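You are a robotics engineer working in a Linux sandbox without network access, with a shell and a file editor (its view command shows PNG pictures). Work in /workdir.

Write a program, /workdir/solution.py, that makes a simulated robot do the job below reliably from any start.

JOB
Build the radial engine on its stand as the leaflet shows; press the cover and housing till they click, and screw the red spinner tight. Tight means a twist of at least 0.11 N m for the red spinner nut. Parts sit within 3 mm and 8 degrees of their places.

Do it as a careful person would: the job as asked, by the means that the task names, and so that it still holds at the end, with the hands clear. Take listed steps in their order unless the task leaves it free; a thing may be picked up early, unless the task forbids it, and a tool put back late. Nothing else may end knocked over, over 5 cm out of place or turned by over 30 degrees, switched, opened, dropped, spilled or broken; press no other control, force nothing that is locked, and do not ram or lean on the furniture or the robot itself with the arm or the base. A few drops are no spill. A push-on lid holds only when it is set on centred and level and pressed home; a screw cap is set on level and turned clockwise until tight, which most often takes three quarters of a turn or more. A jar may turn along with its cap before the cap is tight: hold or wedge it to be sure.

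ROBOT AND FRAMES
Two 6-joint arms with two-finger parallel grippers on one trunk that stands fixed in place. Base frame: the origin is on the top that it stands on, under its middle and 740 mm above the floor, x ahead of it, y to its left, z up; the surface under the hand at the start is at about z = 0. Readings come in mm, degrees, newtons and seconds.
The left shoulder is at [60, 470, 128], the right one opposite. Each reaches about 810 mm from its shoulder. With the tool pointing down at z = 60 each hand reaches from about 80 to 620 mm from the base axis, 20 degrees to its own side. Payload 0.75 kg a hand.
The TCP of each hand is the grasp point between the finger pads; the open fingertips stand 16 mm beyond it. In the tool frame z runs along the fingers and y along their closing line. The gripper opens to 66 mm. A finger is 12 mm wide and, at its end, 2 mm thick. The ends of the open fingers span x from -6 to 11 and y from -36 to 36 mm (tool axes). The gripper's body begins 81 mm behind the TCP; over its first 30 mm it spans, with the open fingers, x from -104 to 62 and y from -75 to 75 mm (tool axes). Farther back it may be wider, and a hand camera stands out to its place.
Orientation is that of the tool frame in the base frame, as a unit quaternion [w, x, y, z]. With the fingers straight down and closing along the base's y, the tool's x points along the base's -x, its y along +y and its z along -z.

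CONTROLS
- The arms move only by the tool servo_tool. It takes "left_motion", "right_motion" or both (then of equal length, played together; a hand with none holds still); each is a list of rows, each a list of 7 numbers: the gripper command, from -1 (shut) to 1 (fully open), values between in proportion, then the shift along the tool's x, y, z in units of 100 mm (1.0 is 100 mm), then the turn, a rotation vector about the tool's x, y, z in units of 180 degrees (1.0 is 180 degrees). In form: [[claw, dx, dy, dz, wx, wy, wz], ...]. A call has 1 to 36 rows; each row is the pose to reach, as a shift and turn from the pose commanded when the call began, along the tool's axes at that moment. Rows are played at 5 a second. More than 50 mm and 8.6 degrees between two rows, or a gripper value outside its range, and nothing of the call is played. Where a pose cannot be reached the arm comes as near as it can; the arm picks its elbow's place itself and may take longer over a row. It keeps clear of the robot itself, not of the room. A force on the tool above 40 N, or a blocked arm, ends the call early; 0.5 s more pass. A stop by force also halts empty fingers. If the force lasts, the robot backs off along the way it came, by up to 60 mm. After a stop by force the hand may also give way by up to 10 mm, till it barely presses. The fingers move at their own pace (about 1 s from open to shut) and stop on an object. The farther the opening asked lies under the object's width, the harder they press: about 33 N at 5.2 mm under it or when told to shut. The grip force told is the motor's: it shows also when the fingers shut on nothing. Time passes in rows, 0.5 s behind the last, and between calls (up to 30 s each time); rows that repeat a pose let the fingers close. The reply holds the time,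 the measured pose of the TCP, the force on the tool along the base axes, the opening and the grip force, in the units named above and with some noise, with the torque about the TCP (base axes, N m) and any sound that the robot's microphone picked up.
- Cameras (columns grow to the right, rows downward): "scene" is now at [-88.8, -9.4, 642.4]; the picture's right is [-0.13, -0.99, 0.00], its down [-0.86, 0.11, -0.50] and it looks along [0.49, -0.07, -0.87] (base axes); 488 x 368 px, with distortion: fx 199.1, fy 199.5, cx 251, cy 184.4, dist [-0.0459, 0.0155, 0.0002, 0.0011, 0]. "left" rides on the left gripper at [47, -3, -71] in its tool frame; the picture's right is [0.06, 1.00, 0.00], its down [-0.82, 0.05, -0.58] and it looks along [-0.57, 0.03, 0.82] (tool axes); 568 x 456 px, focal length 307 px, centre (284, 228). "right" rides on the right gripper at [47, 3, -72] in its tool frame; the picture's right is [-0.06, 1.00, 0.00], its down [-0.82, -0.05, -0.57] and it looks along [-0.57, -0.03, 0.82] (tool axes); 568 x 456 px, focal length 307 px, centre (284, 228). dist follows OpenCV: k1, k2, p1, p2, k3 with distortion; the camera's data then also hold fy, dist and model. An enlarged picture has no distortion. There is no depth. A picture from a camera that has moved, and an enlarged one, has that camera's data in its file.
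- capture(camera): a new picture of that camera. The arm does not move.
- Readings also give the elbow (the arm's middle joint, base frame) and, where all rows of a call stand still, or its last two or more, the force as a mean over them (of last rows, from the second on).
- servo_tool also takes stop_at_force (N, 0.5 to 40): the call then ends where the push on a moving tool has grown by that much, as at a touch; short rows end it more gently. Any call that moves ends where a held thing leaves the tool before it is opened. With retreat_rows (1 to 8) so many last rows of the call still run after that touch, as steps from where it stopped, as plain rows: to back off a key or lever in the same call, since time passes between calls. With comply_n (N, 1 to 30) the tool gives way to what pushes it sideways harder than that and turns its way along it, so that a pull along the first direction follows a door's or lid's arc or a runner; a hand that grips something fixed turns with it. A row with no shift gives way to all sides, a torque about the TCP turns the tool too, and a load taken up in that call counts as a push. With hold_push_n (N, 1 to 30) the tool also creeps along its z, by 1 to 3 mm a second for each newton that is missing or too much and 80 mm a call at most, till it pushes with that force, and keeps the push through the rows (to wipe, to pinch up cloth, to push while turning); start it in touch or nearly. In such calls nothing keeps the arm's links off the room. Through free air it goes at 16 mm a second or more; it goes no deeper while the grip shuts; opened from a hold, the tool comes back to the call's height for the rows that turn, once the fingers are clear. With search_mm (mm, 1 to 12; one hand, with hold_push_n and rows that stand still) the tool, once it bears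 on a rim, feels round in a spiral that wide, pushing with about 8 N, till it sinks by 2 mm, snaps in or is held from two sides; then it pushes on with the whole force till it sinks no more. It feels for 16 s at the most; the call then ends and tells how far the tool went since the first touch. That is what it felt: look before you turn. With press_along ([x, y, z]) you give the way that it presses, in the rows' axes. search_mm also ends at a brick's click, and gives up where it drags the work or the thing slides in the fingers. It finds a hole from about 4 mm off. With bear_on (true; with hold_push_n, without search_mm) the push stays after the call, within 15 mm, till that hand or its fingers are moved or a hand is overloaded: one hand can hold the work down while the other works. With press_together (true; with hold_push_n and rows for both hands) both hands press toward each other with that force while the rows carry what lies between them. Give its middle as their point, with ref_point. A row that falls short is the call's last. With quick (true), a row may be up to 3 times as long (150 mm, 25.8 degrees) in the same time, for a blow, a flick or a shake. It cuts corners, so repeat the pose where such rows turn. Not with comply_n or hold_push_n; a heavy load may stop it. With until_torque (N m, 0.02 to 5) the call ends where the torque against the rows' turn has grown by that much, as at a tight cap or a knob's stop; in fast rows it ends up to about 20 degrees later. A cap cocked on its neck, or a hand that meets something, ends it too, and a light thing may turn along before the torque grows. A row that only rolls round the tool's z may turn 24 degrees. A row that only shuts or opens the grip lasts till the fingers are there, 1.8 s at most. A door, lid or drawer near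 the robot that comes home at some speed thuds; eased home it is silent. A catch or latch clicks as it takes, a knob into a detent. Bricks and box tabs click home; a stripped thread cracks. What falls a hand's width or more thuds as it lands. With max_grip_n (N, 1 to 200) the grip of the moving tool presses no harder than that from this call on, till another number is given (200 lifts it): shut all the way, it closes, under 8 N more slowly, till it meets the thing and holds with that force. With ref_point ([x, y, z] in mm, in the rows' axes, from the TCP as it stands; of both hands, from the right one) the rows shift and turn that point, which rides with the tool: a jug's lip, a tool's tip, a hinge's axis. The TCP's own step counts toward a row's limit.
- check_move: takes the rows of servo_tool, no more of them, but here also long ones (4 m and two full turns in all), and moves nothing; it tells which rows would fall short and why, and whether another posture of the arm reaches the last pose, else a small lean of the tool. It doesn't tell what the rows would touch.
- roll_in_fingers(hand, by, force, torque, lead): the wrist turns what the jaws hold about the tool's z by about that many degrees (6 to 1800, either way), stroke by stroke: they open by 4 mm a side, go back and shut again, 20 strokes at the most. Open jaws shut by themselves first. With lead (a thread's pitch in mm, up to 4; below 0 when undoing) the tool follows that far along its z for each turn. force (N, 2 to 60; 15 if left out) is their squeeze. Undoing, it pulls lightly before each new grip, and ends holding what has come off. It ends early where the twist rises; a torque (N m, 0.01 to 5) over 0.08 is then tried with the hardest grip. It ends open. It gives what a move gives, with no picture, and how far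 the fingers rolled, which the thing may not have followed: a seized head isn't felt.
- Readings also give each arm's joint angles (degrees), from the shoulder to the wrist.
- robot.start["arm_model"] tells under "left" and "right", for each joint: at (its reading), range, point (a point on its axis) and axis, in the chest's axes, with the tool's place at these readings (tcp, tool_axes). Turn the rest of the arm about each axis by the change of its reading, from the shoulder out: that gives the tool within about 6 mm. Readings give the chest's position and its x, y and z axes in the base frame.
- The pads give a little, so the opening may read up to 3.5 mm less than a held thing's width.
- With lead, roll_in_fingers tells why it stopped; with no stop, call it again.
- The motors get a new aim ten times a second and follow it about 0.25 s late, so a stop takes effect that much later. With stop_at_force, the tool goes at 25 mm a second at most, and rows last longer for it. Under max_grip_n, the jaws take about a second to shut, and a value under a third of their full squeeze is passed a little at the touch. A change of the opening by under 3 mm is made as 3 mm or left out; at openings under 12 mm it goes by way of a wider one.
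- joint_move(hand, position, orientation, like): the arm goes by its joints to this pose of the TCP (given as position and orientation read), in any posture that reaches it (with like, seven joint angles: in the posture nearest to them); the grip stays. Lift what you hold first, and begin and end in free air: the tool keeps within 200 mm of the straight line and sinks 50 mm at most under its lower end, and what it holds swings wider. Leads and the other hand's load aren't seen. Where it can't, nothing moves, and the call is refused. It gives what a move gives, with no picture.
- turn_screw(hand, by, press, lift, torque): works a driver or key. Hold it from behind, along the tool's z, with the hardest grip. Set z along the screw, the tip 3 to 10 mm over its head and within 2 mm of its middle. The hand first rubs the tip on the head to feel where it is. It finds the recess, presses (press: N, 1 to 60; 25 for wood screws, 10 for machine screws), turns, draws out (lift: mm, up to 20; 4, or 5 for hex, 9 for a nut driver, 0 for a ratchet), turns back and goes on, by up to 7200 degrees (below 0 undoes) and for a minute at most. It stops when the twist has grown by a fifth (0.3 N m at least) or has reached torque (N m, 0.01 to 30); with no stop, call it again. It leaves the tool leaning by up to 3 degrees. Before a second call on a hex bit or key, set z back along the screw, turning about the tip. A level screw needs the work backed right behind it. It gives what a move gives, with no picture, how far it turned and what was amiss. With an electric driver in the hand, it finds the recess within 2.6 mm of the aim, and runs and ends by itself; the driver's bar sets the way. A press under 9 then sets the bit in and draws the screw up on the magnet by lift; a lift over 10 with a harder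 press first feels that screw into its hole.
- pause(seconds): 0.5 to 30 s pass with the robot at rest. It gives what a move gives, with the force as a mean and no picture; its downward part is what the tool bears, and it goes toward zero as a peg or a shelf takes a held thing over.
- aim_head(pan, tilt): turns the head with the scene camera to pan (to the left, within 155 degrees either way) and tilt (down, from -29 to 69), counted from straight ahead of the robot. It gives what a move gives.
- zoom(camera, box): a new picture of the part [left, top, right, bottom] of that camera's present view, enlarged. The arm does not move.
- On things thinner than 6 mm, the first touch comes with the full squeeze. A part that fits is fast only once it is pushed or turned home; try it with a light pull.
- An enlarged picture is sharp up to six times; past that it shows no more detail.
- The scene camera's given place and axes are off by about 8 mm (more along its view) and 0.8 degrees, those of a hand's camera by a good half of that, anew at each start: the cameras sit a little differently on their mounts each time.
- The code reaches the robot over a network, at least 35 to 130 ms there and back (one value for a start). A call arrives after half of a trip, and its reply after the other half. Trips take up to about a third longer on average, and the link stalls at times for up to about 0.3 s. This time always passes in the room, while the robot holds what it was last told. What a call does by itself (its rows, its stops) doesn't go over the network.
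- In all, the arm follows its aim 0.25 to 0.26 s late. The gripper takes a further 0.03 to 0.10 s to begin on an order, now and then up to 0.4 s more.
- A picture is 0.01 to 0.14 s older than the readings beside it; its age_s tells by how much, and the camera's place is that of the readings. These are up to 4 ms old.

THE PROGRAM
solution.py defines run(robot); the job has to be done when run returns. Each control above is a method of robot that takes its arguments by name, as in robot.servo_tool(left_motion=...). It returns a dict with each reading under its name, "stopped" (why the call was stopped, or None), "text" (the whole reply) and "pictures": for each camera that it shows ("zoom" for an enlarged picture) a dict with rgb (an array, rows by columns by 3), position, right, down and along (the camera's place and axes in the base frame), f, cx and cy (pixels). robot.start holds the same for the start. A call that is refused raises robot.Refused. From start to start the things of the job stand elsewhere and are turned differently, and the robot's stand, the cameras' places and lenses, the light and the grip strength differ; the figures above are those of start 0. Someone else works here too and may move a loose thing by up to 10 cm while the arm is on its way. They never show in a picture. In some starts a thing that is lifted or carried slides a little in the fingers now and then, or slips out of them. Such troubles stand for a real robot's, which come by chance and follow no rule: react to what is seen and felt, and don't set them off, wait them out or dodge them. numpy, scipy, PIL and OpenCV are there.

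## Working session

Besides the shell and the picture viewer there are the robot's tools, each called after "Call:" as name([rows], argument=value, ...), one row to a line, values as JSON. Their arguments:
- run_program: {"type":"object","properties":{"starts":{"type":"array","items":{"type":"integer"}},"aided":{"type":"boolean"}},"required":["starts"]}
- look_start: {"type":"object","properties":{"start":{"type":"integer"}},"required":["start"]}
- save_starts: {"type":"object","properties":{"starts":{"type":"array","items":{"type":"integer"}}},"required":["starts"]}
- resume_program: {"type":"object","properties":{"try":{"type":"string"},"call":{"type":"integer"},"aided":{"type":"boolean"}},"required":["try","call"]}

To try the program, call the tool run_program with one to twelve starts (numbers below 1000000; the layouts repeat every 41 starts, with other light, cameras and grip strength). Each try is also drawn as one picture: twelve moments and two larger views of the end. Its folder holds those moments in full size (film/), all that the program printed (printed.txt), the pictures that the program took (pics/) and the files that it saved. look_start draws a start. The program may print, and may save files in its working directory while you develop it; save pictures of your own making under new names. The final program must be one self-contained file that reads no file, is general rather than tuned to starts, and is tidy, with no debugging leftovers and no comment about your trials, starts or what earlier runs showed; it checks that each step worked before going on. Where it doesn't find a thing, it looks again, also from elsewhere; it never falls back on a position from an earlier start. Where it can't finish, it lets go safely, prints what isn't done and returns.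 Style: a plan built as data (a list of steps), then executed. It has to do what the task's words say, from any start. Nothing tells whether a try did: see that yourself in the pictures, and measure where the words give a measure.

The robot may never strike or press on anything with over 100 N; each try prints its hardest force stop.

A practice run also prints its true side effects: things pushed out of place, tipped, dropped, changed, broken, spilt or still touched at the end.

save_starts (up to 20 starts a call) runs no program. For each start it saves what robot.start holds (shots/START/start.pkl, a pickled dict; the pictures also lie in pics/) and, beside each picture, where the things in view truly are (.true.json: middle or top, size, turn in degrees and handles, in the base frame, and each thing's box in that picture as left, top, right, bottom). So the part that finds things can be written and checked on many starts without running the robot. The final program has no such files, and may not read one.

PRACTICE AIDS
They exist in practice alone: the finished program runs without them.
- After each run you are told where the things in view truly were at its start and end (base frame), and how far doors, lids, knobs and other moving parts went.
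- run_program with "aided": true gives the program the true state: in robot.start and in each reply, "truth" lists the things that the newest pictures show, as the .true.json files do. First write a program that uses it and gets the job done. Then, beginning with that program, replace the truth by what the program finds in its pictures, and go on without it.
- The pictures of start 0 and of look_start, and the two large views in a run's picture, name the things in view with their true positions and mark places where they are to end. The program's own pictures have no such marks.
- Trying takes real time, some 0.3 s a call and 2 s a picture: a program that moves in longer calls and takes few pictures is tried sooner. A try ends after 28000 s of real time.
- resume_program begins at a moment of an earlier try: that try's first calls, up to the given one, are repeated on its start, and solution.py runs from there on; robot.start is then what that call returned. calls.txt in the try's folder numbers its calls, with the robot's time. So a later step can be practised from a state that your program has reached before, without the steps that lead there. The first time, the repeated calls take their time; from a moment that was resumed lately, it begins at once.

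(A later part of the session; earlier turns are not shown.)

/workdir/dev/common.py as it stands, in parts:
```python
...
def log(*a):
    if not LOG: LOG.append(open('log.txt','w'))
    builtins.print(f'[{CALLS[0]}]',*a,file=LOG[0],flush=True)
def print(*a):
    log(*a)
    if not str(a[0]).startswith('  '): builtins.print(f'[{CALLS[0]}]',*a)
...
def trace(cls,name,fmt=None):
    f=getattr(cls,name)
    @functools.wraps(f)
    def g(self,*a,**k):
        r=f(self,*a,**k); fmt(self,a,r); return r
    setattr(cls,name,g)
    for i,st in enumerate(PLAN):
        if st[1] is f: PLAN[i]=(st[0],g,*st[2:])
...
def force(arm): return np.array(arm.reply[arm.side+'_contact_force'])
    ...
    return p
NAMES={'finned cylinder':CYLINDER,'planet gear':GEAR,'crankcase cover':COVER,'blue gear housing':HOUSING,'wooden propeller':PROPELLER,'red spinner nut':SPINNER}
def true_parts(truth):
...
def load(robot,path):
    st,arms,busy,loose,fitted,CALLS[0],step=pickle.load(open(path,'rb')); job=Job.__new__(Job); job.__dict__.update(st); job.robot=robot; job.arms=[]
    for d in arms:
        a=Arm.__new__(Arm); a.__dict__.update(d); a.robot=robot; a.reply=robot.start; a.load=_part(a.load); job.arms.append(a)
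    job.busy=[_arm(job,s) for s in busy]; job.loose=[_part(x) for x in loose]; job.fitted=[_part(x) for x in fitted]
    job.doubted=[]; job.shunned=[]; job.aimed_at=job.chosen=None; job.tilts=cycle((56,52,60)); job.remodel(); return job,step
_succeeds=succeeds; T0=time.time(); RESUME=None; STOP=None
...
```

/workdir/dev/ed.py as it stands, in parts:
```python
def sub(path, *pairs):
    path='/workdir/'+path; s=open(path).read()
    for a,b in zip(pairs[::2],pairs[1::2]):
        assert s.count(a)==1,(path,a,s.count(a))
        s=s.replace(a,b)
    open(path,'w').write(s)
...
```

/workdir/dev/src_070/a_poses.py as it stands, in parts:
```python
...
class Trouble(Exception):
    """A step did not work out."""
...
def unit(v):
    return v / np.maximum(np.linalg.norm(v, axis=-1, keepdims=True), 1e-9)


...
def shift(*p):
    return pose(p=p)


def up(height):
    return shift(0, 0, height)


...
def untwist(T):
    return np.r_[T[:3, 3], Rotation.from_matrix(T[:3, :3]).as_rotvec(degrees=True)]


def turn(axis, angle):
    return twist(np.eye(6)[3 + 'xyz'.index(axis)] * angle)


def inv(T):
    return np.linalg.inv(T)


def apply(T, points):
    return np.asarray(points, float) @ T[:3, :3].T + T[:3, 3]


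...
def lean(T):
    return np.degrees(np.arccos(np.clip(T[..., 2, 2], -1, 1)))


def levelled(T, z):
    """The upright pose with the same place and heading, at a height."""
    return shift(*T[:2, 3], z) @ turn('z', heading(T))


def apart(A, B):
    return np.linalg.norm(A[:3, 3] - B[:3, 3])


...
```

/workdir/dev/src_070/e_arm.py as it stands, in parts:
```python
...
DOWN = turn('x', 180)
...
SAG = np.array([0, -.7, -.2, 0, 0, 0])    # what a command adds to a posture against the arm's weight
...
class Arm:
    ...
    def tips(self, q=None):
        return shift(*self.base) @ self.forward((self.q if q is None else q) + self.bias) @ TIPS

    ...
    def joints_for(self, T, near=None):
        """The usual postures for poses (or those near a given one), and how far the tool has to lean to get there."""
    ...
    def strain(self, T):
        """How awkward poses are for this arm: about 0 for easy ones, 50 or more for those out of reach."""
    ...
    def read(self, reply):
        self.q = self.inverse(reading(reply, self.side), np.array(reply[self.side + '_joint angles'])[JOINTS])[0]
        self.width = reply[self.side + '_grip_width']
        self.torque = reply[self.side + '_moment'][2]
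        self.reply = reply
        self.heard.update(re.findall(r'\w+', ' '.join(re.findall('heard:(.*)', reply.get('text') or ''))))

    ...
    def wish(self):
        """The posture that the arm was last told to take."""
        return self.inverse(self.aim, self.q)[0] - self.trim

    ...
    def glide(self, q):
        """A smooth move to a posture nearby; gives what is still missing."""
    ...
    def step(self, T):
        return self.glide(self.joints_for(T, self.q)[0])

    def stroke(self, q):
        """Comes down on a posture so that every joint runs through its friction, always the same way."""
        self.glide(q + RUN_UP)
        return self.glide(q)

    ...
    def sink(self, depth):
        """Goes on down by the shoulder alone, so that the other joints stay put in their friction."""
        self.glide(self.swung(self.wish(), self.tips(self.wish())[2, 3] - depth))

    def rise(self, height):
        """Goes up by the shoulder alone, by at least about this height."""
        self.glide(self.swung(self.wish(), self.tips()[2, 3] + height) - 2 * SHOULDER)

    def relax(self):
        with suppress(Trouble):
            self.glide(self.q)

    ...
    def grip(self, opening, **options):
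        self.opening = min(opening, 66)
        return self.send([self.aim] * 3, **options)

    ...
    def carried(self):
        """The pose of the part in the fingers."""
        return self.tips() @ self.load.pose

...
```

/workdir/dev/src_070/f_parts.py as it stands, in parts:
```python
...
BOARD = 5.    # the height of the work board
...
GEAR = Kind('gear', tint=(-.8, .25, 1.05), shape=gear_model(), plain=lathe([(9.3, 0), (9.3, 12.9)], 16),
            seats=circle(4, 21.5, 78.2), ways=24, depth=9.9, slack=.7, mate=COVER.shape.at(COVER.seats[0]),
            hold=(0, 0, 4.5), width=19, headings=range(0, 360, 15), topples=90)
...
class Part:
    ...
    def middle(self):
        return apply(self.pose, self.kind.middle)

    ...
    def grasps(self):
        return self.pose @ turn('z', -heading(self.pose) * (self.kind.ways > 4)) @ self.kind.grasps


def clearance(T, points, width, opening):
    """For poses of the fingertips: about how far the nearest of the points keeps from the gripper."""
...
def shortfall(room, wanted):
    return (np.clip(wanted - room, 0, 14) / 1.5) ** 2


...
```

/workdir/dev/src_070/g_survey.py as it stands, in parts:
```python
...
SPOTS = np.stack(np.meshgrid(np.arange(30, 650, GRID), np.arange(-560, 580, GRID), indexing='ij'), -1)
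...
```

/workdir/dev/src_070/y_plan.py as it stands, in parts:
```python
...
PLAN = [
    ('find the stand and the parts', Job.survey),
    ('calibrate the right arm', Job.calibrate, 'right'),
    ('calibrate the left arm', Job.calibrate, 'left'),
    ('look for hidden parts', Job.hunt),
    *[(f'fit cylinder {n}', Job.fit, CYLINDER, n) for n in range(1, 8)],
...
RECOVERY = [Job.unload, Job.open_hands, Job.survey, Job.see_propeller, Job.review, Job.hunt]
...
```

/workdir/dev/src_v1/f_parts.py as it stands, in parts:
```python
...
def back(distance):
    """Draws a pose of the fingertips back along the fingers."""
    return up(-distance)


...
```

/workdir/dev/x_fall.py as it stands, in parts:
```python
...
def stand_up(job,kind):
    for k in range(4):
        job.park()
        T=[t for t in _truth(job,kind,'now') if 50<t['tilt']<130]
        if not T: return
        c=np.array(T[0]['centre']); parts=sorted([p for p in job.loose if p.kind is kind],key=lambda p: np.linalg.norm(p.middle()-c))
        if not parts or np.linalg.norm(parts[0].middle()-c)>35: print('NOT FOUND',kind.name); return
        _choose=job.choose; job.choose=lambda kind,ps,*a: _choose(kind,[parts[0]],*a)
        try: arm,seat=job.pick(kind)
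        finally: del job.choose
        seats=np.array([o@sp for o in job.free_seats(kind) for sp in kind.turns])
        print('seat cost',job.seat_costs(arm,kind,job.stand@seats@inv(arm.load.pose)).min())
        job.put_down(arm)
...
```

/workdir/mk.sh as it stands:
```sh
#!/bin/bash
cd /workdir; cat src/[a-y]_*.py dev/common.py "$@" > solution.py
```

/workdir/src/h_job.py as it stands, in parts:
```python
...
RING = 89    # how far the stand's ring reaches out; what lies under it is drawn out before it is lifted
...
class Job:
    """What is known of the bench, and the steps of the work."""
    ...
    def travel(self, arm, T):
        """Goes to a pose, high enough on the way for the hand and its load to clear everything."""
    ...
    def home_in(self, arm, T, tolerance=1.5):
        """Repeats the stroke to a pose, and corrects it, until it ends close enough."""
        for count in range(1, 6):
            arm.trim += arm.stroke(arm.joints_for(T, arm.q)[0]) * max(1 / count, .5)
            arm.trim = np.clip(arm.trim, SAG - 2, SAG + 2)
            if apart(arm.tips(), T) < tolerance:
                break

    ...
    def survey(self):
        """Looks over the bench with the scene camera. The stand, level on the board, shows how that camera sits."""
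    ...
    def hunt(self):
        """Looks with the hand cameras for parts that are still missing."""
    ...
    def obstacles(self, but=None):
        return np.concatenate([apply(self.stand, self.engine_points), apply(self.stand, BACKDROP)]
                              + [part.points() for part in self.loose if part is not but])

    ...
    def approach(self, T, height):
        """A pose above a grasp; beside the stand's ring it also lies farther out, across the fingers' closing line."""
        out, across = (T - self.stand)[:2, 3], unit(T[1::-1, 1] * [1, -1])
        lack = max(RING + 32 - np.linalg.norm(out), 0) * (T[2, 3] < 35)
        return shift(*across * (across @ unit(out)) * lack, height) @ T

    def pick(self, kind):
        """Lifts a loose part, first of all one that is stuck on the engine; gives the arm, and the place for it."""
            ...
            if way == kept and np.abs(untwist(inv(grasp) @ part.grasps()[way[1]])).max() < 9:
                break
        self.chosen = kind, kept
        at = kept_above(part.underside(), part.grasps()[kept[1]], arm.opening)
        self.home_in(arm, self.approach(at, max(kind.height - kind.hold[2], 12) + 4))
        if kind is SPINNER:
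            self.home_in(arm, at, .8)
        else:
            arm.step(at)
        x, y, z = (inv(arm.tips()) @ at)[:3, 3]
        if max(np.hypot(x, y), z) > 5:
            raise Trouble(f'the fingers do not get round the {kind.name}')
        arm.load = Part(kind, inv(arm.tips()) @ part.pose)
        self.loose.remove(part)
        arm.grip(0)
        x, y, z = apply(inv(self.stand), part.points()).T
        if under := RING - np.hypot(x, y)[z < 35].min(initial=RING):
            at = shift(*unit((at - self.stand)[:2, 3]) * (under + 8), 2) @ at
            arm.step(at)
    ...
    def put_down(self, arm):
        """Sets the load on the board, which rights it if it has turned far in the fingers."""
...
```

```bash
cd /workdir && cat > dev/x_ring.py <<'EOF'
PEAK=[0.]
trace(Arm,'glide',lambda arm,a,r: PEAK.__setitem__(0,max(PEAK[0],np.linalg.norm(force(arm)))))
trace(Arm,'step',lambda arm,a,r: log('   step',untwist(inv(a[0])@arm.tips()),force(arm)))
def _truth(job):
    job.robot.aim_head(pan=0,tilt=56); job.robot.capture(camera='scene'); return job.robot.truth
def _stand(job): return [(t['centre'][:2],t['yaw']) for t in _truth(job) if t['name']=='crankcase cover'][0]
def pick_this(job,part,grasps=None):
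    _choose=job.choose; job.choose=lambda kind,ps,*a: _choose(kind,[part],*a)
    if grasps is not None:
        _costs=job.costs
        def costs(*a):
            p,q=_costs(*a); return p+60*~grasps,q*0
        job.costs=costs
    try: return job.pick(part.kind)[0]
    finally: job.__dict__.pop('choose'); job.__dict__.pop('costs',None)
def tuck(job,kind,r,ang):
    spot=apply(levelled(job.stand,BOARD)@turn('z',ang),[r,0,0])
    part=min([p for p in job.loose if p.kind is kind],key=lambda p: np.linalg.norm(p.middle()-spot))
    arm=pick_this(job,part,np.abs(lean(kind.grasps@DOWN)-26)<1)
    poses=shift(*spot)@np.array([turn('z',a) for a in range(0,360,6)])@inv(arm.load.pose)
    ob=job.obstacles(); c=arm.strain(poses)+shortfall(clearance(poses,ob,kind.width,kind.width+8),8); at=poses[c.argmin()]
    print('tuck',r,ang,'cost',c.min().round(1))
    if c.min()>45: job.put_down(arm); return
    job.travel(arm,job.approach(at,50)); job.home_in(arm,job.approach(at,8)); arm.step(up(3)@at); arm.sink(arm.carried()[2,3]-BOARD+1.5)
    arm.relax(); arm.grip(arm.width+8); arm.load=None; arm.step(job.approach(at,14)); arm.rise(30); arm.rise(30)
    job.survey(); job.hunt(); before=_stand(job)
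    for n in range(4):
        parts=sorted([p for p in job.loose if p.kind is kind],key=lambda p: np.linalg.norm(p.middle()-spot))
        if np.linalg.norm(parts[0].middle()-spot)>45: print('NOT FOUND'); return
        PEAK[0]=0; rr=np.hypot(*apply(inv(job.stand),parts[0].middle())[:2])
        try:
            arm=pick_this(job,parts[0]); print('PICKED at r',rr.round(),arm.side,'peak',PEAK[0].round(),before,_stand(job)); job.put_down(arm); job.shunned=[]; return
        except Trouble as e:
            print('TROUBLE',e,'r',rr.round(),'peak',np.round(PEAK[0]),before,_stand(job))
            for a in RECOVERY: _succeeds(job,a)
def safe_tuck(job,*a):
    if not _succeeds(job,tuck,*a):
        for a in RECOVERY: _succeeds(job,a)
PLAN[:]=[('fit gear 1',Job.survey)]+[(f'tuck {r} {a}',safe_tuck,GEAR,r,a) for r,a in SPOTS]
EOF
echo "RESUME='/workdir/runs/060_start454/s_401.pkl'; SPOTS=[(97,-145),(104,-103),(96,-103),(90,-128),(88,-103),(82,-128),(96,-51),(88,-77)]" > /tmp/r.py; ./mk.sh /tmp/r.py dev/x_ring.py
```

```text
(no output)
```

Call:
resume_program(try="060_start454", call=401, aided=true)

```text
start 454: the program crashed; ended at 438 s after 12 calls; force stops 0; side effects: none; picture: runs/072_start454/film.png
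truly, at the start (base frame, mm): finned cylinder middle [330.0, 456.0, 16.0], turned -57.0 degrees; finned cylinder middle [462.0, 324.0, 18.0], turned -105.0 degrees; finned cylinder middle [354.0, 238.0, 18.0], turned 157.0 degrees; finned cylinder middle [473.0, 448.0, 17.0], turned 89.0 degrees; finned cylinder middle [528.0, 329.0, 16.0], turned 76.0 degrees; finned cylinder middle [342.0, 149.0, 18.0], turned -123.0 degrees; finned cylinder middle [222.0, 312.0, 18.0], turned 75.0 degrees; planet gear middle [481.0, 54.0, 12.0], turned 84.0 degrees; planet gear middle [323.0, -399.0, 12.0], turned 138.0 degrees; planet gear middle [323.0, -243.0, 12.0], turned -125.0 degrees; wooden propeller middle [176.0, -316.0, 7.0], turned -91.0 degrees; crankcase cover middle [420.0, -198.0, 18.0], turned -117.0 degrees; blue gear housing middle [427.0, -344.0, 37.0], turned -101.0 degrees; red spinner nut middle [277.0, 250.0, 21.0], turned -138.0 degrees; engine stand middle [372.0, 15.0, 40.0], turned -90.0 degrees; cream work board middle [355.0, 15.0, 3.0], turned -90.0 degrees
truly, at the end (base frame, mm): finned cylinder middle [315.0, 42.0, 58.0], turned 154.0 degrees; finned cylinder middle [410.0, 64.0, 58.0], turned 52.0 degrees; finned cylinder middle [315.0, -11.0, 58.0], turned -155.0 degrees; finned cylinder middle [433.0, 16.0, 58.0], turned 0.0 degrees; finned cylinder middle [357.0, 76.0, 58.0], turned 103.0 degrees; finned cylinder middle [357.0, -45.0, 58.0], turned -103.0 degrees; finned cylinder middle [410.0, -33.0, 58.0], turned -51.0 degrees; planet gear middle [525.0, -371.0, 10.0], turned -108.0 degrees; planet gear middle [323.0, -399.0, 12.0], turned 138.0 degrees; planet gear middle [323.0, -243.0, 12.0], turned -125.0 degrees; wooden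 propeller middle [176.0, -316.0, 7.0], turned -91.0 degrees; crankcase cover middle [371.0, 16.0, 80.0], turned 2.0 degrees; blue gear housing middle [427.0, -344.0, 37.0], turned -101.0 degrees; red spinner nut middle [277.0, 250.0, 21.0], turned -138.0 degrees; putty pack middle [309.0, -655.0, 14.0], turned -90.0 degrees; grass pack middle [241.0, -655.0, 12.0], turned -91.0 degrees
Traceback (most recent call last):
  File "solution.py", line 1709, in run
    try: _run(robot)
         ~~~~^^^^^^^
  File "solution.py", line 1581, in run
    if succeeds(job, *step):
       ~~~~~~~~^^^^^^^^^^^^
  File "solution.py", line 1699, in succeeds
    r=_succeeds(job,action,*a)
  File "solution.py", line 1570, in succeeds
    action(job, *arguments)
    ~~~~~~^^^^^^^^^^^^^^^^^
  File "solution.py", line 1044, in survey
    self.collect(picture, sum((part.seen_from(picture.camera) for part in self.doubted[-1:]), NOTHING))
    ~~~~~~~~~~~~^^^^^^^^^^^^^^^^^^^^^^^^^^^^^^^^^^^^^^^^^^^^^^^^^^^^^^^^^^^^^^^^^^^^^^^^^^^^^^^^^^^^^^^
  File "solution.py", line 1639, in g
    r=f(self,*a,**k); fmt(self,a,r); return r
  File "solution.py", line 1027, in collect
    self.loose += find_parts(picture, kind, light, known)[:self.missing(kind)]
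                  ~~~~~~~~~~^^^^^^^^^^^^^^^^^^^^^^^^^^^^^
  File "solution.py", line 910, in find_parts
    like = likeness(picture, np.add(kind.tint, light), BOARD + min(kind.height, 30) / 2, cover)
  File "solution.py", line 873, in likeness
    points = apply(inv(picture.camera), np.dstack([SPOTS, np.full(SPOTS.shape[:2], z)]))
                                                                  ^^^^^^^^^^^
AttributeError: 'list' object has no attribute 'shape'
```

```bash
cd /workdir && sed -i 's/SPOTS/TUCKS/' dev/x_ring.py /tmp/r.py && ./mk.sh /tmp/r.py dev/x_ring.py
```

```text
(no output)
```

Call:
resume_program(try="060_start454", call=401, aided=true)

```text
start 454: the program ran to its end; ended at 844 s after 270 calls; force stops 0; side effects: none; picture: runs/073_start454/film.png
truly, at the start (base frame, mm): finned cylinder middle [330.0, 456.0, 16.0], turned -57.0 degrees; finned cylinder middle [462.0, 324.0, 18.0], turned -105.0 degrees; finned cylinder middle [354.0, 238.0, 18.0], turned 157.0 degrees; finned cylinder middle [473.0, 448.0, 17.0], turned 89.0 degrees; finned cylinder middle [528.0, 329.0, 16.0], turned 76.0 degrees; finned cylinder middle [342.0, 149.0, 18.0], turned -123.0 degrees; finned cylinder middle [222.0, 312.0, 18.0], turned 75.0 degrees; planet gear middle [481.0, 54.0, 12.0], turned 84.0 degrees; planet gear middle [323.0, -399.0, 12.0], turned 138.0 degrees; planet gear middle [323.0, -243.0, 12.0], turned -125.0 degrees; wooden propeller middle [176.0, -316.0, 7.0], turned -91.0 degrees; crankcase cover middle [420.0, -198.0, 18.0], turned -117.0 degrees; blue gear housing middle [427.0, -344.0, 37.0], turned -101.0 degrees; red spinner nut middle [277.0, 250.0, 21.0], turned -138.0 degrees; engine stand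 middle [372.0, 15.0, 40.0], turned -90.0 degrees; cream work board middle [355.0, 15.0, 3.0], turned -90.0 degrees
truly, at the end (base frame, mm): finned cylinder middle [315.0, 42.0, 58.0], turned 154.0 degrees; finned cylinder middle [410.0, 64.0, 58.0], turned 52.0 degrees; finned cylinder middle [315.0, -11.0, 58.0], turned -156.0 degrees; finned cylinder middle [433.0, 16.0, 58.0], turned 0.0 degrees; finned cylinder middle [357.0, 76.0, 58.0], turned 103.0 degrees; finned cylinder middle [357.0, -45.0, 58.0], turned -103.0 degrees; finned cylinder middle [410.0, -33.0, 58.0], turned -51.0 degrees; planet gear middle [301.0, 109.0, 12.0], turned -137.0 degrees; planet gear middle [526.0, -371.0, 10.0], turned -108.0 degrees; planet gear middle [323.0, -399.0, 12.0], turned 138.0 degrees; planet gear middle [241.0, 108.0, 12.0], turned 94.0 degrees; wooden propeller middle [176.0, -316.0, 7.0], turned -91.0 degrees; crankcase cover middle [371.0, 16.0, 80.0], turned 2.0 degrees; blue gear housing middle [427.0, -344.0, 37.0], turned -101.0 degrees; red spinner nut middle [277.0, 250.0, 21.0], turned -138.0 degrees; engine stand middle [373.0, 16.0, 40.0], turned -90.0 degrees
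[426] tuck 97 -145 cost 5.4
[460] TROUBLE the fingers do not get round the gear r 99.0 peak 12.0 ([371.0, 16.0], 2.0) ([371.0, 16.0], 2.0)
[484] TROUBLE the fingers do not get round the gear r 101.0 peak 10.0 ([371.0, 16.0], 2.0) ([371.0, 16.0], 2.0)
[519] PICKED at r 100.0 left peak 23.0 ([371.0, 16.0], 2.0) ([371.0, 16.0], 2.0)
[529] put down gear [246.81 107.2    5.     0.     0.    -1.83]
[542] tuck 104 -103 cost 71.6
[552] put down gear [307.12 106.1    5.     0.     0.    78.72]
[563] tuck 96 -103 cost 87.1
[572] put down gear [307.49 106.54   5.     0.     0.   138.84]
[579] Trouble: the fingers do not get round the gear.
[606] tuck 88 -103 cost 87.1
[614] put down gear [306.8  107.3    5.     0.     0.    -1.72]
[625] tuck 82 -128 cost 87.1
[633] put down gear [307.53 106.5    5.     0.     0.    -2.06]
[644] tuck 96 -51 cost 87.1
[652] put down gear [307.88 107.11   5.     0.     0.    -2.08]
[663] tuck 88 -77 cost 87.1
[671] put down gear [307.21 107.07   5.     0.     0.    -1.69]
[671] The engine is built.
[671] end t 843.9 real 545
```

```bash
cd /workdir && awk -F'[][]' '$2>=426 && $2<=520 || $2>=572 && $2<=580' runs/073_start454/log.txt | grep -v "true \|^\[[0-9]*\]        " | cut -c1-170
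```

```text
[426]       see_load gear 0.71
[426]    held [  0.67  -0.17   3.97   2.75  26.21 -11.4 ] 17.8
[426] tuck 97 -145 cost 5.4
[429]      STROKE -1.8 2.6 [-1.6  1.1  3. ]
[431]      STROKE 0.6 0.7 [-0.3  0.7  3.1]
[431]    home_in [-0.13  0.36 -0.56  0.05  0.2  -0.09] [-0.3  0.7  3.1]
[432]    step [ 4.94 -1.24  0.3   0.09  0.48 -0.48] [-4.9 -8.5  3.3]
[433]    sink [2.] [-4.9 -8.1  5.6] load z 5.4
[435]    grip (25.8,) 25.5
[436]    step [ 3.3  -5.75  9.63  0.58  1.16 -0.4 ] [ 4.8  6.8 -3.7]
[450]    found all stand [374.69  13.06   0.     0.     0.    -1.27]
[452]   CHOOSE gear [293.03 -43.12   5.     0.     0.     0.03] seat 180 right grasp 45 -18
[455]       locate gear 0.89
[455]   CHOOSE gear [292.55 -45.25   3.95  -0.21  -0.33   3.  ] seat 180 right grasp 45 -18
[457]      STROKE 0.3 0.8 [1.  1.3 3.7]
[457]    home_in [ 0.66  0.43 -0.06 -0.05  0.08 -0.3 ] [1.  1.3 3.7]
[458]    step [-5.85  0.17 -0.91 -0.   -0.57 -0.18] [-6.  -9.2  5.6]
[460] TROUBLE the fingers do not get round the gear r 99.0 peak 12.0 ([371.0, 16.0], 2.0) ([371.0, 16.0], 2.0)
[462]    grip (35.5,) 35.5
[476]    found all stand [375.57  10.59   0.     0.     0.    -1.23]
[476]   CHOOSE gear [292.03 -45.94   5.     0.     0.    -0.01] seat 180 right grasp 30 -18
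[479]       locate gear 0.94
[479]   CHOOSE gear [292.7  -45.32   4.09  -0.29  -0.27   2.93] seat 180 right grasp 30 -18
[481]      STROKE -0.0 1.3 [-1.7  1.5  3.5]
[481]    home_in [-0.72 -1.06 -0.2   0.23 -0.19  0.21] [-1.7  1.5  3.5]
[482]    step [-5.66  1.48 -0.66 -0.39 -0.23 -0.39] [-4.5 -7.5  4.2]
[484] TROUBLE the fingers do not get round the gear r 101.0 peak 10.0 ([371.0, 16.0], 2.0) ([371.0, 16.0], 2.0)
[486]    grip (36.6,) 36.6
[500]    found all stand [375.21  11.89   0.     0.     0.    -1.25]
[500]   CHOOSE gear [293.03 -44.81   5.     0.     0.    -0.04] seat 90 left grasp 30 -18
[503]       locate gear 0.97
[503]   CHOOSE gear [293.54 -46.21   6.03  -0.38  -0.15   2.89] seat 90 left grasp 30 -18
[505]      STROKE -3.0 3.0 [-0.2 -1.6  2.8]
[507]      STROKE 3.2 3.3 [-0.3 -1.6  2.9]
[509]      STROKE 1.5 1.6 [ 0.  -2.7  2.1]
[511]      STROKE 0.8 0.9 [ 0.2 -2.6  2.8]
[511]    home_in [ 0.11  0.3  -0.82 -0.32 -0.08 -0.25] [ 0.2 -2.6  2.8]
[512]    step [-1.59  0.18  2.79  0.49  0.18  0.14] [  3.4 -16.1   4.5]
[513]    grip (0,) 17.0
[515]    step [-0.6  -2.36  7.92  0.84  0.5   0.23] [-5.7 17.2 -3. ]
[517]       see_load gear 0.87
[517]    held [  0.03   0.01   2.37   3.44 -17.37  23.94] 17.0
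[519] PICKED at r 100.0 left peak 23.0 ([371.0, 16.0], 2.0) ([371.0, 16.0], 2.0)
[572] put down gear [307.49 106.54   5.     0.     0.   138.84]
[572] STEP tuck 90 -128 t 682.4 real 322
[572]   CHOOSE gear [307.49 106.54   5.     0.     0.   138.84] seat 0 left grasp 270 -26
[576]       locate gear 0.95
[576]   CHOOSE gear [309.78 105.26   4.04  -0.19   0.29 131.23] seat 0 left grasp 270 -26
[578]      STROKE 0.4 1.1 [ 1.3 -2.4  3. ]
[578]    home_in [-0.03 -1.01 -0.41  0.42  0.19  0.17] [ 1.3 -2.4  3. ]
[579]    step [-4.82 -2.45 -2.09  0.17 -0.43 -0.41] [-3.   4.9  7.7]
[579] Trouble: the fingers do not get round the gear.
```

```bash
cd /workdir && grep -B1 "grip (0,)" runs/073_start454/log.txt | grep step; grep STROKE runs/073_start454/log.txt | awk '{print $3}' | sort -n | tr '\n' ' '
```

```text
[421]    step [ 0.71  0.86 -0.16 -0.19 -0.02  0.09] [0.3 1.3 2.8]
[512]    step [-1.59  0.18  2.79  0.49  0.18  0.14] [  3.4 -16.1   4.5]
[537]    step [ 4.22  1.18 -0.73 -0.07  0.21 -0.51] [ 3.1 -3.1  3.9]
[558]    step [-1.47 -1.56 -0.46  0.18 -0.04  0.05] [-0.2 -1.7  7.1]
[601]    step [ 2.57  1.7   0.74 -0.39  0.4   0.83] [-0.6  0.5  3.1]
[620]    step [ 0.42  0.14  0.23 -0.02 -0.15  0.97] [ 1.7 -1.9  3.2]
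[639]    step [ 0.88  0.22 -0.16 -0.04  0.08  0.81] [-0.3 -1.2  3.5]
[658]    step [ 0.9   0.15  0.39 -0.25  0.07  1.03] [ 0.5 -1.5  3.2]
-3.0 -2.6 -1.8 -1.0 -0.7 -0.5 -0.4 -0.4 -0.2 -0.0 0.1 0.1 0.1 0.2 0.2 0.3 0.3 0.4 0.4 0.6 0.8 0.9 1.5 1.6 2.0 2.4 3.2 
```

```bash
cd /workdir && python3 - <<'EOF'
exec(open('/workdir/dev/ed.py').read())
sub('src/h_job.py',
'''        lack = max(RING + 32 - np.linalg.norm(out), 0) * (T[2, 3] < 35)
        return shift(*across * (across @ unit(out)) * lack, height) @ T
''','''        gap = np.linalg.norm(out) - RING
        if gap > 18 or T[2, 3] > 35:
            return up(height) @ T
        return shift(*across * (across @ unit(out)) * (32 - gap), height) @ T
''',
'''        else:
            arm.step(at)
        x, y, z''','''        else:
            arm.reach(at)
        x, y, z''')
sub('src/e_arm.py','''    def stroke(self, q):
''','''    def reach(self, T):
        """Steps down to a pose and, unless the fingers have landed on something, makes up for the friction."""
        missing = self.step(T)
        if apart(self.tips(), T) > 3 and self.tips()[2, 3] < T[2, 3] + 4:
            self.glide(self.wish() + missing)

    def stroke(self, q):
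''')
sub('dev/x_ring.py','''    part=min([p for p in job.loose if p.kind is kind],key=lambda p: np.linalg.norm(p.middle()-spot))
    arm=pick_this(job,part,np.abs(lean(kind.grasps@DOWN)-26)<1)
''','''    ok=(np.arange(len(kind.grasps))%9==0)&np.array([[ang>0],[ang<=0]])
    ps=[p for p in job.loose if p.kind is kind]
    part=ps[(job.costs(kind,ps,kind.seats[:1])[0]+60*~ok).min((1,2)).argmin()]
    arm=pick_this(job,part,ok)
''','arm.step(up(3)@at)','arm.reach(up(3)@at)',
"trace(Arm,'step',","trace(Arm,'reach',lambda arm,a,r: log('   reach',untwist(inv(a[0])@arm.tips()),force(arm)))\ntrace(Arm,'step',")
EOF
echo "RESUME='/workdir/runs/060_start454/s_401.pkl'; TUCKS=[(97,-145),(104,-103),(96,-103),(90,-128),(88,-103),(82,-128),(96,51),(88,77),(98,150),(92,115)]" > /tmp/r.py; ./mk.sh /tmp/r.py dev/x_ring.py
```

```text
(no output)
```

Call:
resume_program(try="060_start454", call=401, aided=true)

```text
start 454: the program ran to its end; ended at 1492 s after 754 calls; force stops 0; side effects: none; picture: runs/074_start454/film.png
truly, at the start (base frame, mm): finned cylinder middle [330.0, 456.0, 16.0], turned -57.0 degrees; finned cylinder middle [462.0, 324.0, 18.0], turned -105.0 degrees; finned cylinder middle [354.0, 238.0, 18.0], turned 157.0 degrees; finned cylinder middle [473.0, 448.0, 17.0], turned 89.0 degrees; finned cylinder middle [528.0, 329.0, 16.0], turned 76.0 degrees; finned cylinder middle [342.0, 149.0, 18.0], turned -123.0 degrees; finned cylinder middle [222.0, 312.0, 18.0], turned 75.0 degrees; planet gear middle [481.0, 54.0, 12.0], turned 84.0 degrees; planet gear middle [323.0, -399.0, 12.0], turned 138.0 degrees; planet gear middle [323.0, -243.0, 12.0], turned -125.0 degrees; wooden propeller middle [176.0, -316.0, 7.0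], turned -91.0 degrees; crankcase cover middle [420.0, -198.0, 18.0], turned -117.0 degrees; blue gear housing middle [427.0, -344.0, 37.0], turned -101.0 degrees; red spinner nut middle [277.0, 250.0, 21.0], turned -138.0 degrees; engine stand middle [372.0, 15.0, 40.0], turned -90.0 degrees; cream work board middle [355.0, 15.0, 3.0], turned -90.0 degrees
truly, at the end (base frame, mm): finned cylinder middle [316.0, 44.0, 58.0], turned 154.0 degrees; finned cylinder middle [410.0, 65.0, 58.0], turned 53.0 degrees; finned cylinder middle [316.0, -10.0, 58.0], turned -155.0 degrees; finned cylinder middle [434.0, 17.0, 58.0], turned 0.0 degrees; finned cylinder middle [358.0, 77.0, 58.0], turned 103.0 degrees; finned cylinder middle [358.0, -44.0, 58.0], turned -103.0 degrees; finned cylinder middle [410.0, -32.0, 58.0], turned -51.0 degrees; planet gear middle [322.0, -49.0, 12.0], turned -73.0 degrees; planet gear middle [295.0, 99.0, 12.0], turned 108.0 degrees; planet gear middle [240.0, 111.0, 12.0], turned 159.0 degrees; wooden propeller middle [176.0, -316.0, 7.0], turned -91.0 degrees; crankcase cover middle [371.0, 17.0, 80.0], turned 2.0 degrees; blue gear housing middle [427.0, -344.0, 37.0], turned -101.0 degrees; red spinner nut middle [277.0, 250.0, 21.0], turned -138.0 degrees; cream work board middle [356.0, 15.0, 3.0], turned -90.0 degrees; engine stand middle [374.0, 17.0, 40.0], turned -90.0 degrees
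[426] tuck 97 -145 cost 1.1
[466] PICKED at r 96.0 right peak 15.0 ([371.0, 16.0], 2.0) ([371.0, 16.0], 2.0)
[476] put down gear [247.62 104.86   5.     0.     0.    -1.14]
[490] tuck 104 -103 cost 0.0
[531] PICKED at r 102.0 right peak 13.0 ([371.0, 16.0], 2.0) ([371.0, 16.0], 2.0)
[539] put down gear [ 243.04  -79.28    5.     -0.     -0.   -121.6 ]
[553] tuck 96 -103 cost 3.4
[590] TROUBLE the fingers do not get round the gear r 98.0 peak 13.0 ([371.0, 16.0], 2.0) ([371.0, 16.0], 2.0)
[615] TROUBLE the fingers do not get round the gear r 97.0 peak 14.0 ([371.0, 16.0], 2.0) ([371.0, 16.0], 2.0)
[640] TROUBLE the fingers do not get round the gear r 97.0 peak 15.0 ([371.0, 16.0], 2.0) ([371.0, 17.0], 2.0)
[671] PICKED at r 97.0 right peak 12.0 ([371.0, 16.0], 2.0) ([371.0, 17.0], 2.0)
[680] put down gear [303.13 -77.79   5.     0.     0.   -41.2 ]
[691] tuck 90 -128 cost 14.9
[776] PICKED at r 89.0 right peak 11.0 ([371.0, 17.0], 2.0) ([372.0, 17.0], 2.0)
[784] put down gear [ 242.24  -73.26    5.     -0.     -0.   -121.47]
[797] tuck 88 -103 cost 25.8
[840] PICKED at r 87.0 right peak 16.0 ([372.0, 17.0], 2.0) ([372.0, 17.0], 2.0)
[849] put down gear [248.37 103.74   5.     0.     0.   -41.89]
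[860] tuck 82 -128 cost 62.6
[868] put down gear [243.38 -78.07   5.     0.     0.    19.  ]
[883] tuck 96 51 cost 3.8
[927] PICKED at r 99.0 left peak 12.0 ([372.0, 17.0], 2.0) ([372.0, 17.0], 2.0)
[935] put down gear [247.05 108.07   5.     0.     0.   159.03]
[948] tuck 88 77 cost 7.8
[985] TROUBLE the fingers do not get round the gear r 87.0 peak 14.0 ([372.0, 17.0], 2.0) ([372.0, 17.0], 2.0)
[1018] PICKED at r 89.0 left peak 11.0 ([372.0, 17.0], 2.0) ([371.0, 17.0], 2.0)
[1027] put down gear [307.83 106.07   5.     0.     0.    58.29]
[1038] tuck 98 150 cost 4.0
[1078] PICKED at r 97.0 left peak 16.0 ([371.0, 17.0], 2.0) ([371.0, 17.0], 2.0)
[1086] put down gear [247.36 108.77   5.     0.     0.    98.2 ]
[1097] tuck 92 115 cost 23.3
[1147] PICKED at r 95.0 left peak 14.0 ([371.0, 17.0], 2.0) ([371.0, 17.0], 2.0)
[1155] put down gear [246.4  110.18   5.     0.     0.   138.84]
[1155] The engine is built.
[1155] end t 1491.7 real 1390
```

```bash
cd /workdir && awk -F'[][]' '$2>=578 && $2<=672 || $2>=972 && $2<=1018' runs/074_start454/log.txt | grep -v "true \|^\[[0-9]*\]        \|STROKE\|found" | cut -c1-170; grep STROKE runs/074_start454/log.txt | awk '{print $3}' | sort -n | tail -8 | tr '\n' ' '
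```

```text
[581]   CHOOSE gear [350.94 -82.82   5.     0.     0.    -0.04] seat -90 right grasp 75 -18
[584]       locate gear 0.91
[584]   CHOOSE gear [350.59 -82.42   3.77  -0.14  -0.39  -7.16] seat -90 right grasp 75 -18
[586]    home_in [ 0.19  0.72 -0.47 -0.31 -0.18 -0.02] [-1.2  1.5  1.9]
[587]    step [-7.38  5.22 -1.29 -0.16 -0.44  0.47] [-5.  -9.2  6.9]
[588]    reach [-2.36  4.67  0.34  0.03 -0.21  0.85] [ -3.8 -10.3   5.7]
[590] TROUBLE the fingers do not get round the gear r 98.0 peak 13.0 ([371.0, 16.0], 2.0) ([371.0, 16.0], 2.0)
[592]    grip (35.9,) 35.9
[606]   CHOOSE gear [352.95 -80.82   5.     0.     0.    -0.04] seat -90 right grasp 75 -26
[609]       locate gear 0.86
[609]   CHOOSE gear [352.8  -81.99   4.46  -0.4   -0.1   -9.71] seat -90 right grasp 75 -26
[611]    home_in [-0.43  0.14  0.37  0.14 -0.09  0.17] [0.2 1.7 3.2]
[612]    step [-8.2   5.04 -2.73 -0.33 -0.54  0.55] [ -6.2 -10.2   7.5]
[613]    reach [-0.99  5.09  0.51 -0.26 -0.22  0.25] [-4.5 -8.6  4.6]
[615] TROUBLE the fingers do not get round the gear r 97.0 peak 14.0 ([371.0, 16.0], 2.0) ([371.0, 16.0], 2.0)
[617]    grip (37.0,) 37.0
[631]   CHOOSE gear [354.01 -82.88   5.     0.     0.    -0.04] seat -90 right grasp 90 -26
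[634]       locate gear 0.85
[634]   CHOOSE gear [354.04 -81.82   4.04  -0.41  -0.14 -12.39] seat -90 right grasp 90 -26
[636]    home_in [ 0.26  0.43  0.07  0.05 -0.06 -0.04] [0.6 0.9 3. ]
[637]    step [-9.97  3.87 -4.16 -0.21 -0.36  0.37] [-5.8 -9.3  9.7]
[638]    reach [-3.01  5.24 -0.69 -0.68 -0.04  0.77] [-3.7 -9.3  6.2]
[640] TROUBLE the fingers do not get round the gear r 97.0 peak 15.0 ([371.0, 16.0], 2.0) ([371.0, 17.0], 2.0)
[642]    grip (37.4,) 37.4
[656]   CHOOSE gear [354.92 -81.05   5.     0.     0.     0.03] seat -90 right grasp 90 -18
[659]       locate gear 0.91
[659]   CHOOSE gear [355.24 -80.93   4.46  -0.3   -0.31  11.87] seat -90 right grasp 90 -18
[661]    home_in [ 0.07 -0.61  0.04 -0.5  -0.02  0.29] [0.5 1.2 3.3]
[662]    step [-11.     4.24  -1.68   0.28  -0.55   0.15] [-5.9 -9.4  5.3]
[663]    reach [-0.48  0.96  1.67  0.41 -0.07  0.01] [-4.6 -8.6  2.6]
[664]    grip (0,) 17.0
[665]    step [ 2.23 -0.83  4.65  0.45  0.31 -0.01] [4.8 7.5 2.7]
[667]    step [-10.12  -3.55  14.2    1.6   -1.38  -0.13] [ 0.5  0.3 -5.5]
[669]       see_load gear 0.84
[669]    held [  0.37   1.36   2.51  11.65 -14.18  75.08] 17.0
[671] PICKED at r 97.0 right peak 12.0 ([371.0, 16.0], 2.0) ([371.0, 17.0], 2.0)
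[976]   CHOOSE gear [399.49  97.85   5.     0.     0.     0.03] seat 180 left grasp 255 -26
[979]       locate gear 0.83
[979]   CHOOSE gear [397.63  97.17   5.07   0.58  -0.18  -8.81] seat 180 left grasp 255 -26
[981]    home_in [ 0.68  0.16 -0.83 -0.    0.01 -0.11] [ 1.6 -1.8  3.2]
[982]    step [-14.61  -2.78  -5.36   0.03  -0.25  -0.88] [-7.6  9.5  6.8]
[983]    reach [-3.37 -3.99 -0.02  0.2  -0.19 -0.58] [-5.7  9.8  5.2]
[985] TROUBLE the fingers do not get round the gear r 87.0 peak 14.0 ([372.0, 17.0], 2.0) ([372.0, 17.0], 2.0)
[987]    grip (38.1,) 38.1
[1003]   CHOOSE gear [398.12  98.43   5.     0.     0.    -0.05] seat 180 left grasp 255 -18
[1006]       locate gear 0.83
[1006]   CHOOSE gear [397.8   96.77   4.64   0.55  -0.08  -7.39] seat 180 left grasp 255 -18
[1008]    home_in [ 0.08  0.3   0.61 -0.13  0.01  0.1 ] [-0.3 -0.8  3.5]
[1009]    step [-13.25  -1.75  -2.45  -0.43  -0.47  -0.64] [-6.4  8.3  2.8]
[1010]    reach [-2.03 -1.9   1.13  0.21 -0.07 -0.29] [-5.2  7.6  1.6]
[1011]    grip (0,) 17.0
[1012]    step [ 3.31 -0.06  4.96 -0.24  0.07  0.22] [ 5.6 -7.3  2.8]
[1014]    step [-8.39  6.28 15.72 -2.   -0.66  0.13] [-1.3  0.2 -5.6]
[1016]       see_load gear 0.87
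[1016]    held [  0.08   1.13   2.42 -13.34 -12.46 -92.16] 17.0
[1018] PICKED at r 89.0 left peak 11.0 ([372.0, 17.0], 2.0) ([371.0, 17.0], 2.0)
3.5 3.5 3.6 3.7 3.7 3.7 3.8 4.0 
```

```bash
cd /workdir && python3 - <<'EOF'
exec(open('/workdir/dev/ed.py').read())
sub('src/e_arm.py','''        """Steps down to a pose and, unless the fingers have landed on something, makes up for the friction."""
        missing = self.step(T)
        if apart(self.tips(), T) > 3 and self.tips()[2, 3] < T[2, 3] + 4:
            self.glide(self.wish() + missing)
''','''        """Steps down to a pose and, unless the fingers land on something, makes up for what friction holds back."""
        q = self.joints_for(T, self.q)[0]
        self.glide(q)
        for _ in range(3):
            if apart(self.tips(), T) > 3 and self.tips()[2, 3] < T[2, 3] + 4:
                self.glide(self.wish() + q - self.q)
''')
sub('src/h_job.py','''            arm.trim += arm.stroke(arm.joints_for(T, arm.q)[0]) * max(1 / count, .5)
            arm.trim = np.clip(arm.trim, SAG - 2, SAG + 2)
''','''            missing = arm.stroke(arm.joints_for(T, arm.q)[0])
            if arm.tips()[2, 3] > T[2, 3] + 12:
                raise Trouble(f'something is in the way of the {arm.side} hand')
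            arm.trim = np.clip(arm.trim + missing * max(1 / count, .5), SAG - 2, SAG + 2)
''')
EOF
cat runs/0[4-7]*/printed.txt | grep -h "Trouble" | sed 's/^\[[0-9]*\] //' | cut -c1-70 | sort | uniq -c | sort -rn | head -40; ls -d runs/0[4-7]* | wc -l; grep -h "true \(finned\|crank\|blue\|wooden\)" runs/0[3-7]*/log.txt | awk '$NF>25' | cut -c1-120 | sort -k3 | uniq | head -30
```

```text
     36 Trouble: the cylinder is not where it was.
     22 Trouble: it found no way there; nothing moved.
     17 Trouble: the gear is not in the fingers.
     12 Trouble: no hand gets at the spinner.
     11 Trouble: the right arm stopped on its way.
     11 Trouble: the cylinder has turned in the fingers.
      8 Trouble: the stand cannot be made out.
      7 Trouble: the spinner is not where it was.
      6 Trouble: the left arm does not reach there.
      5 Trouble: the right arm was stopped.
      5 Trouble: the cylinder does not find its way in.
      5 Trouble: a catch has come open.
      4 Trouble: the gear does not find its way in.
      4 Trouble: the fingers do not get round the gear.
      4 Trouble: the cylinder is not in the fingers.
      4 Trouble: the cover is not where it was.
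      3 Trouble: the spinner has turned in the fingers.
      3 Trouble: the housing is not where it was.
      3 Trouble: the housing does not find its way in.
      3 Trouble: the gear is not where it was.
      2 Trouble: the gear has turned in the fingers.
      2 Trouble: the cover is not in the fingers.
      1 Trouble: there is no place to put the spinner down.
      1 Trouble: no loose spinner is in sight.
      1 Trouble: no hand gets at the gear.
221
[1021]        true blue gear housing [253.0, 111.0, 35.0] [79.0, 79.0, 63.0] -61.0 tilt 112
[1023]        true blue gear housing [253.0, 111.0, 35.0] [79.0, 79.0, 63.0] -61.0 tilt 112
[1046]        true blue gear housing [253.0, 111.0, 35.0] [79.0, 79.0, 63.0] -61.0 tilt 112
[1048]        true blue gear housing [253.0, 111.0, 35.0] [79.0, 79.0, 63.0] -61.0 tilt 112
[1071]        true blue gear housing [253.0, 111.0, 35.0] [79.0, 79.0, 63.0] -61.0 tilt 112
[1073]        true blue gear housing [253.0, 111.0, 35.0] [79.0, 79.0, 63.0] -61.0 tilt 112
[961]        true blue gear housing [253.0, 111.0, 35.0] [79.0, 79.0, 63.0] -61.0 tilt 112
[984]        true blue gear housing [253.0, 111.0, 35.0] [79.0, 79.0, 63.0] -61.0 tilt 112
[996]        true blue gear housing [253.0, 111.0, 35.0] [79.0, 79.0, 63.0] -61.0 tilt 112
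[998]        true blue gear housing [253.0, 111.0, 35.0] [79.0, 79.0, 63.0] -61.0 tilt 112
[1021]        true crankcase cover [282.0, 111.0, 47.0] [90.0, 90.0, 25.0] 85.0 tilt 112
[1023]        true crankcase cover [282.0, 111.0, 47.0] [90.0, 90.0, 25.0] 85.0 tilt 112
[1046]        true crankcase cover [282.0, 111.0, 47.0] [90.0, 90.0, 25.0] 85.0 tilt 112
[1048]        true crankcase cover [282.0, 111.0, 47.0] [90.0, 90.0, 25.0] 85.0 tilt 112
[1071]        true crankcase cover [282.0, 111.0, 47.0] [90.0, 90.0, 25.0] 85.0 tilt 112
[1073]        true crankcase cover [282.0, 111.0, 47.0] [90.0, 90.0, 25.0] 85.0 tilt 112
[961]        true crankcase cover [282.0, 111.0, 47.0] [90.0, 90.0, 25.0] 85.0 tilt 112
[984]        true crankcase cover [282.0, 111.0, 47.0] [90.0, 90.0, 25.0] 85.0 tilt 112
[996]        true crankcase cover [282.0, 111.0, 47.0] [90.0, 90.0, 25.0] 85.0 tilt 112
[998]        true crankcase cover [282.0, 111.0, 47.0] [90.0, 90.0, 25.0] 85.0 tilt 112
[1021]        true wooden propeller [232.0, 111.0, 26.0] [228.0, 26.0, 14.0] 87.0 tilt 112
[1023]        true wooden propeller [232.0, 111.0, 26.0] [228.0, 26.0, 14.0] 87.0 tilt 112
[1046]        true wooden propeller [232.0, 111.0, 26.0] [228.0, 26.0, 14.0] 87.0 tilt 112
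[1048]        true wooden propeller [232.0, 111.0, 26.0] [228.0, 26.0, 14.0] 87.0 tilt 112
[1071]        true wooden propeller [232.0, 111.0, 26.0] [228.0, 26.0, 14.0] 87.0 tilt 112
[1073]        true wooden propeller [232.0, 111.0, 26.0] [228.0, 26.0, 14.0] 87.0 tilt 112
[961]        true wooden propeller [232.0, 111.0, 26.0] [228.0, 26.0, 14.0] 87.0 tilt 112
[984]        true wooden propeller [232.0, 111.0, 26.0] [228.0, 26.0, 14.0] 87.0 tilt 112
[996]        true wooden propeller [232.0, 111.0, 26.0] [228.0, 26.0, 14.0] 87.0 tilt 112
[998]        true wooden propeller [232.0, 111.0, 26.0] [228.0, 26.0, 14.0] 87.0 tilt 112
```

```bash
cd /workdir && grep -l "cylinder is not in the fingers\|cover is not in the fingers\|left arm stopped\|left arm was stopped" runs/0[3-7]*/printed.txt | while read f; do echo "$f: $(grep -c . $f) lines: $(grep -h 'not in the fingers\|stopped\|built\|Not done' $f | sed 's/Trouble: //' | cut -c1-60 | tr '\n' ';')"; done | cut -c1-330; grep "true finned" runs/0[2-7]*/log.txt | awk '$NF>25' | awk -F: '{print $1}' | uniq -c
```

```text
runs/036_start89/printed.txt: 16 lines: [286] the cylinder is not in the fingers.;[918] The engine is built.;
runs/041_start140/printed.txt: 5 lines: [91] the cylinder is not in the fingers.;[847] The engine is built.;
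runs/042_start208/printed.txt: 6 lines: [237] the cylinder is not in the fingers.;[860] The engine is built.;
runs/049_start330/printed.txt: 5 lines: [164] the cylinder is not in the fingers.;[761] The engine is built.;
runs/049_start344/printed.txt: 5 lines: [330] the cover is not in the fingers.;[834] The engine is built.;
runs/056_start451/printed.txt: 6 lines: [291] the cylinder is not in the fingers.;[832] The engine is built.;
runs/064_start1039/printed.txt: 3 lines: the cover is not in the fingers.;The engine is built.;
```

```bash
cd /workdir && cat src/g_survey.py
```

```text
# ---------------------------------------------------------------- finding things with the scene camera

def panorama(robot, tilt):
    """The bench in one sharp picture, pieced together from enlarged ones."""
    robot.aim_head(pan=0, tilt=tilt)
    whole = robot.capture(camera='scene')['pictures']['scene']
    f, cx, cy, canvas = 880, 830, 290, np.zeros((700, 1660, 3), np.uint8)
    size, half = np.array(whole['rgb'].shape[1::-1]), whole['f'] * np.array([.29, .22])
    for u, v in [(u, v) for u in (-.72, .72, -.24, .24) for v in (-.145, .27)]:
        centre = np.clip([whole['cx'] + whole['f'] * u, whole['cy'] + whole['f'] * v], half + .1, size - half - .1)
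        tile = robot.zoom(camera='scene', box=np.r_[centre - half, centre + half].tolist())['pictures']['zoom']
        k = f / tile['f']
        move = np.array([[k, 0, cx - .5 - k * (tile['cx'] - .5)], [0, k, cy - .5 - k * (tile['cy'] - .5)]])
        cv2.warpAffine(tile['rgb'], move, canvas.shape[1::-1], canvas, cv2.INTER_LINEAR, cv2.BORDER_TRANSPARENT)
    return Picture({**whole, 'rgb': canvas, 'f': f, 'cx': cx, 'cy': cy})


GRID = 2.    # mm a pixel in the views from above
SPOTS = np.stack(np.meshgrid(np.arange(30, 650, GRID), np.arange(-560, 580, GRID), indexing='ij'), -1)


def silhouette(tris, size):
    image = np.zeros(size[::-1], np.uint8)
    for corners in np.clip(tris * 4 - 2, -2e4, 2e4).astype(np.int32):
        cv2.fillConvexPoly(image, corners, 1, shift=2)
    return image


def grown(image, pixels):
    return cv2.dilate(image, cv2.getStructuringElement(cv2.MORPH_ELLIPSE, (2 * pixels + 1,) * 2))


def likeness(picture, tint, z, cover):
    """The bench at a height, as if seen from above: how like a tint it is, where nothing known covers it."""
    points = apply(inv(picture.camera), np.dstack([SPOTS, np.full(SPOTS.shape[:2], z)]))
    uv, colours = picture.project(points), picture.smooth[::4, ::4].reshape(-1, 3)
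    colours = colours[colours.max(1) <= max(250, np.median(colours.max(1)))]
    white = np.median(colours[colours.min(1) >= np.percentile(colours.min(1), 85)], 0)
    r, g, b = np.moveaxis(np.log((sample(picture.smooth, uv) + 8) / (white + 8)), -1, 0)
    off = (np.dstack([g, r - g, g - b]) - tint) / ([.25, .06, .09] + .2 * np.abs(tint))
    covered = grown(silhouette(picture.project(cover.tris[(cover.tris[..., 2] > 5).all(1)]), picture.size), 2)
    return (np.exp(-.5 * (off ** 2).sum(2)) * picture.shows(points) * (1 - sample(covered, uv))).astype(np.float32)


def patches(like, shape, headings):
    """Where the shape's footprint stands out most in a map of likeness: the contrast and the pose, best first."""
    n, maps = int(np.abs(shape.tris[..., :2]).max() / GRID) + 12, []
    for angle in headings:
        foot = silhouette(apply(turn('z', angle), shape.tris)[..., 1::-1] / GRID + n + .5, (2 * n + 1,) * 2)
        rim = grown(foot, 8) - grown(foot, 4)
        maps.append(cv2.filter2D(like, -1, foot / foot.sum() - rim / rim.sum(), borderType=cv2.BORDER_REPLICATE))
    best = np.max(maps, 0)
    for i, j in sorted(np.argwhere((best == grown(best, 8)) & (best > .15)).tolist(), key=lambda ij: -best[tuple(ij)]):
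        yield best[i, j], shift(*SPOTS[i, j], BOARD) @ turn('z', headings[np.argmax([m[i, j] for m in maps])])


def find_stand(picture):
    """The pose of the stand in the camera's frame, found by its copper ring."""
    ring = lathe([(79, 0), (87, 0)], caps=False)
    for light in LIGHTS:
        for _, T in islice(patches(likeness(picture, np.add(COPPER, light), 40, NOTHING), ring, [0]), 3):
            rough = picture.sweep(STAND, inv(picture.camera) @ levelled(T, 0), range(-26, 26, 3), 12)[1]
            share, seen = match([picture], STAND, rough, (2, 2, 5, 1, 1, 2), (20, 20, 20, 2, 2, 9))
            if share > FAIR:
                return max(seen @ circle(7, 0, 0), key=lambda T: picture.slide(boss_model(), T, 1, blur=1, gap=1)[0])
    raise Trouble('the stand is not in sight')


def find_parts(picture, kind, light, cover):
    """The loose parts of a kind that a picture shows by their tint and their outline, the surest first."""
    world, candidates, found = inv(picture.camera), [], []
    like = likeness(picture, np.add(kind.tint, light), BOARD + min(kind.height, 30) / 2, cover)
    angles = {1: (-10, 0, 10, 170, 180, 190), 2: range(-8, 9, 2), 4: range(0, 90, 8)}.get(kind.ways, [0])
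    for contrast, T in islice(patches(like, kind.shape, range(0, 180, 10) if kind.ways < 4 else [0]), 24):
        score, seen = picture.sweep(kind.plain, world @ T, angles, 8 * picture.f / (world @ T)[2, 3], cover)
        seen = picture.camera @ seen
        ray = seen[:3, 3] - picture.camera[:3, 3]
        if score > .28 and contrast * score > .115:
            candidates.append((-contrast * score, levelled(shift(*ray * (BOARD - seen[2, 3]) / ray[2]) @ seen, BOARD)))
    for _, T in sorted(candidates, key=first):
        if all(np.linalg.norm(part.points() - T[:3, 3], axis=1).min() > 8 for part in found):
            found.append(Part(kind, T))
    return found
```

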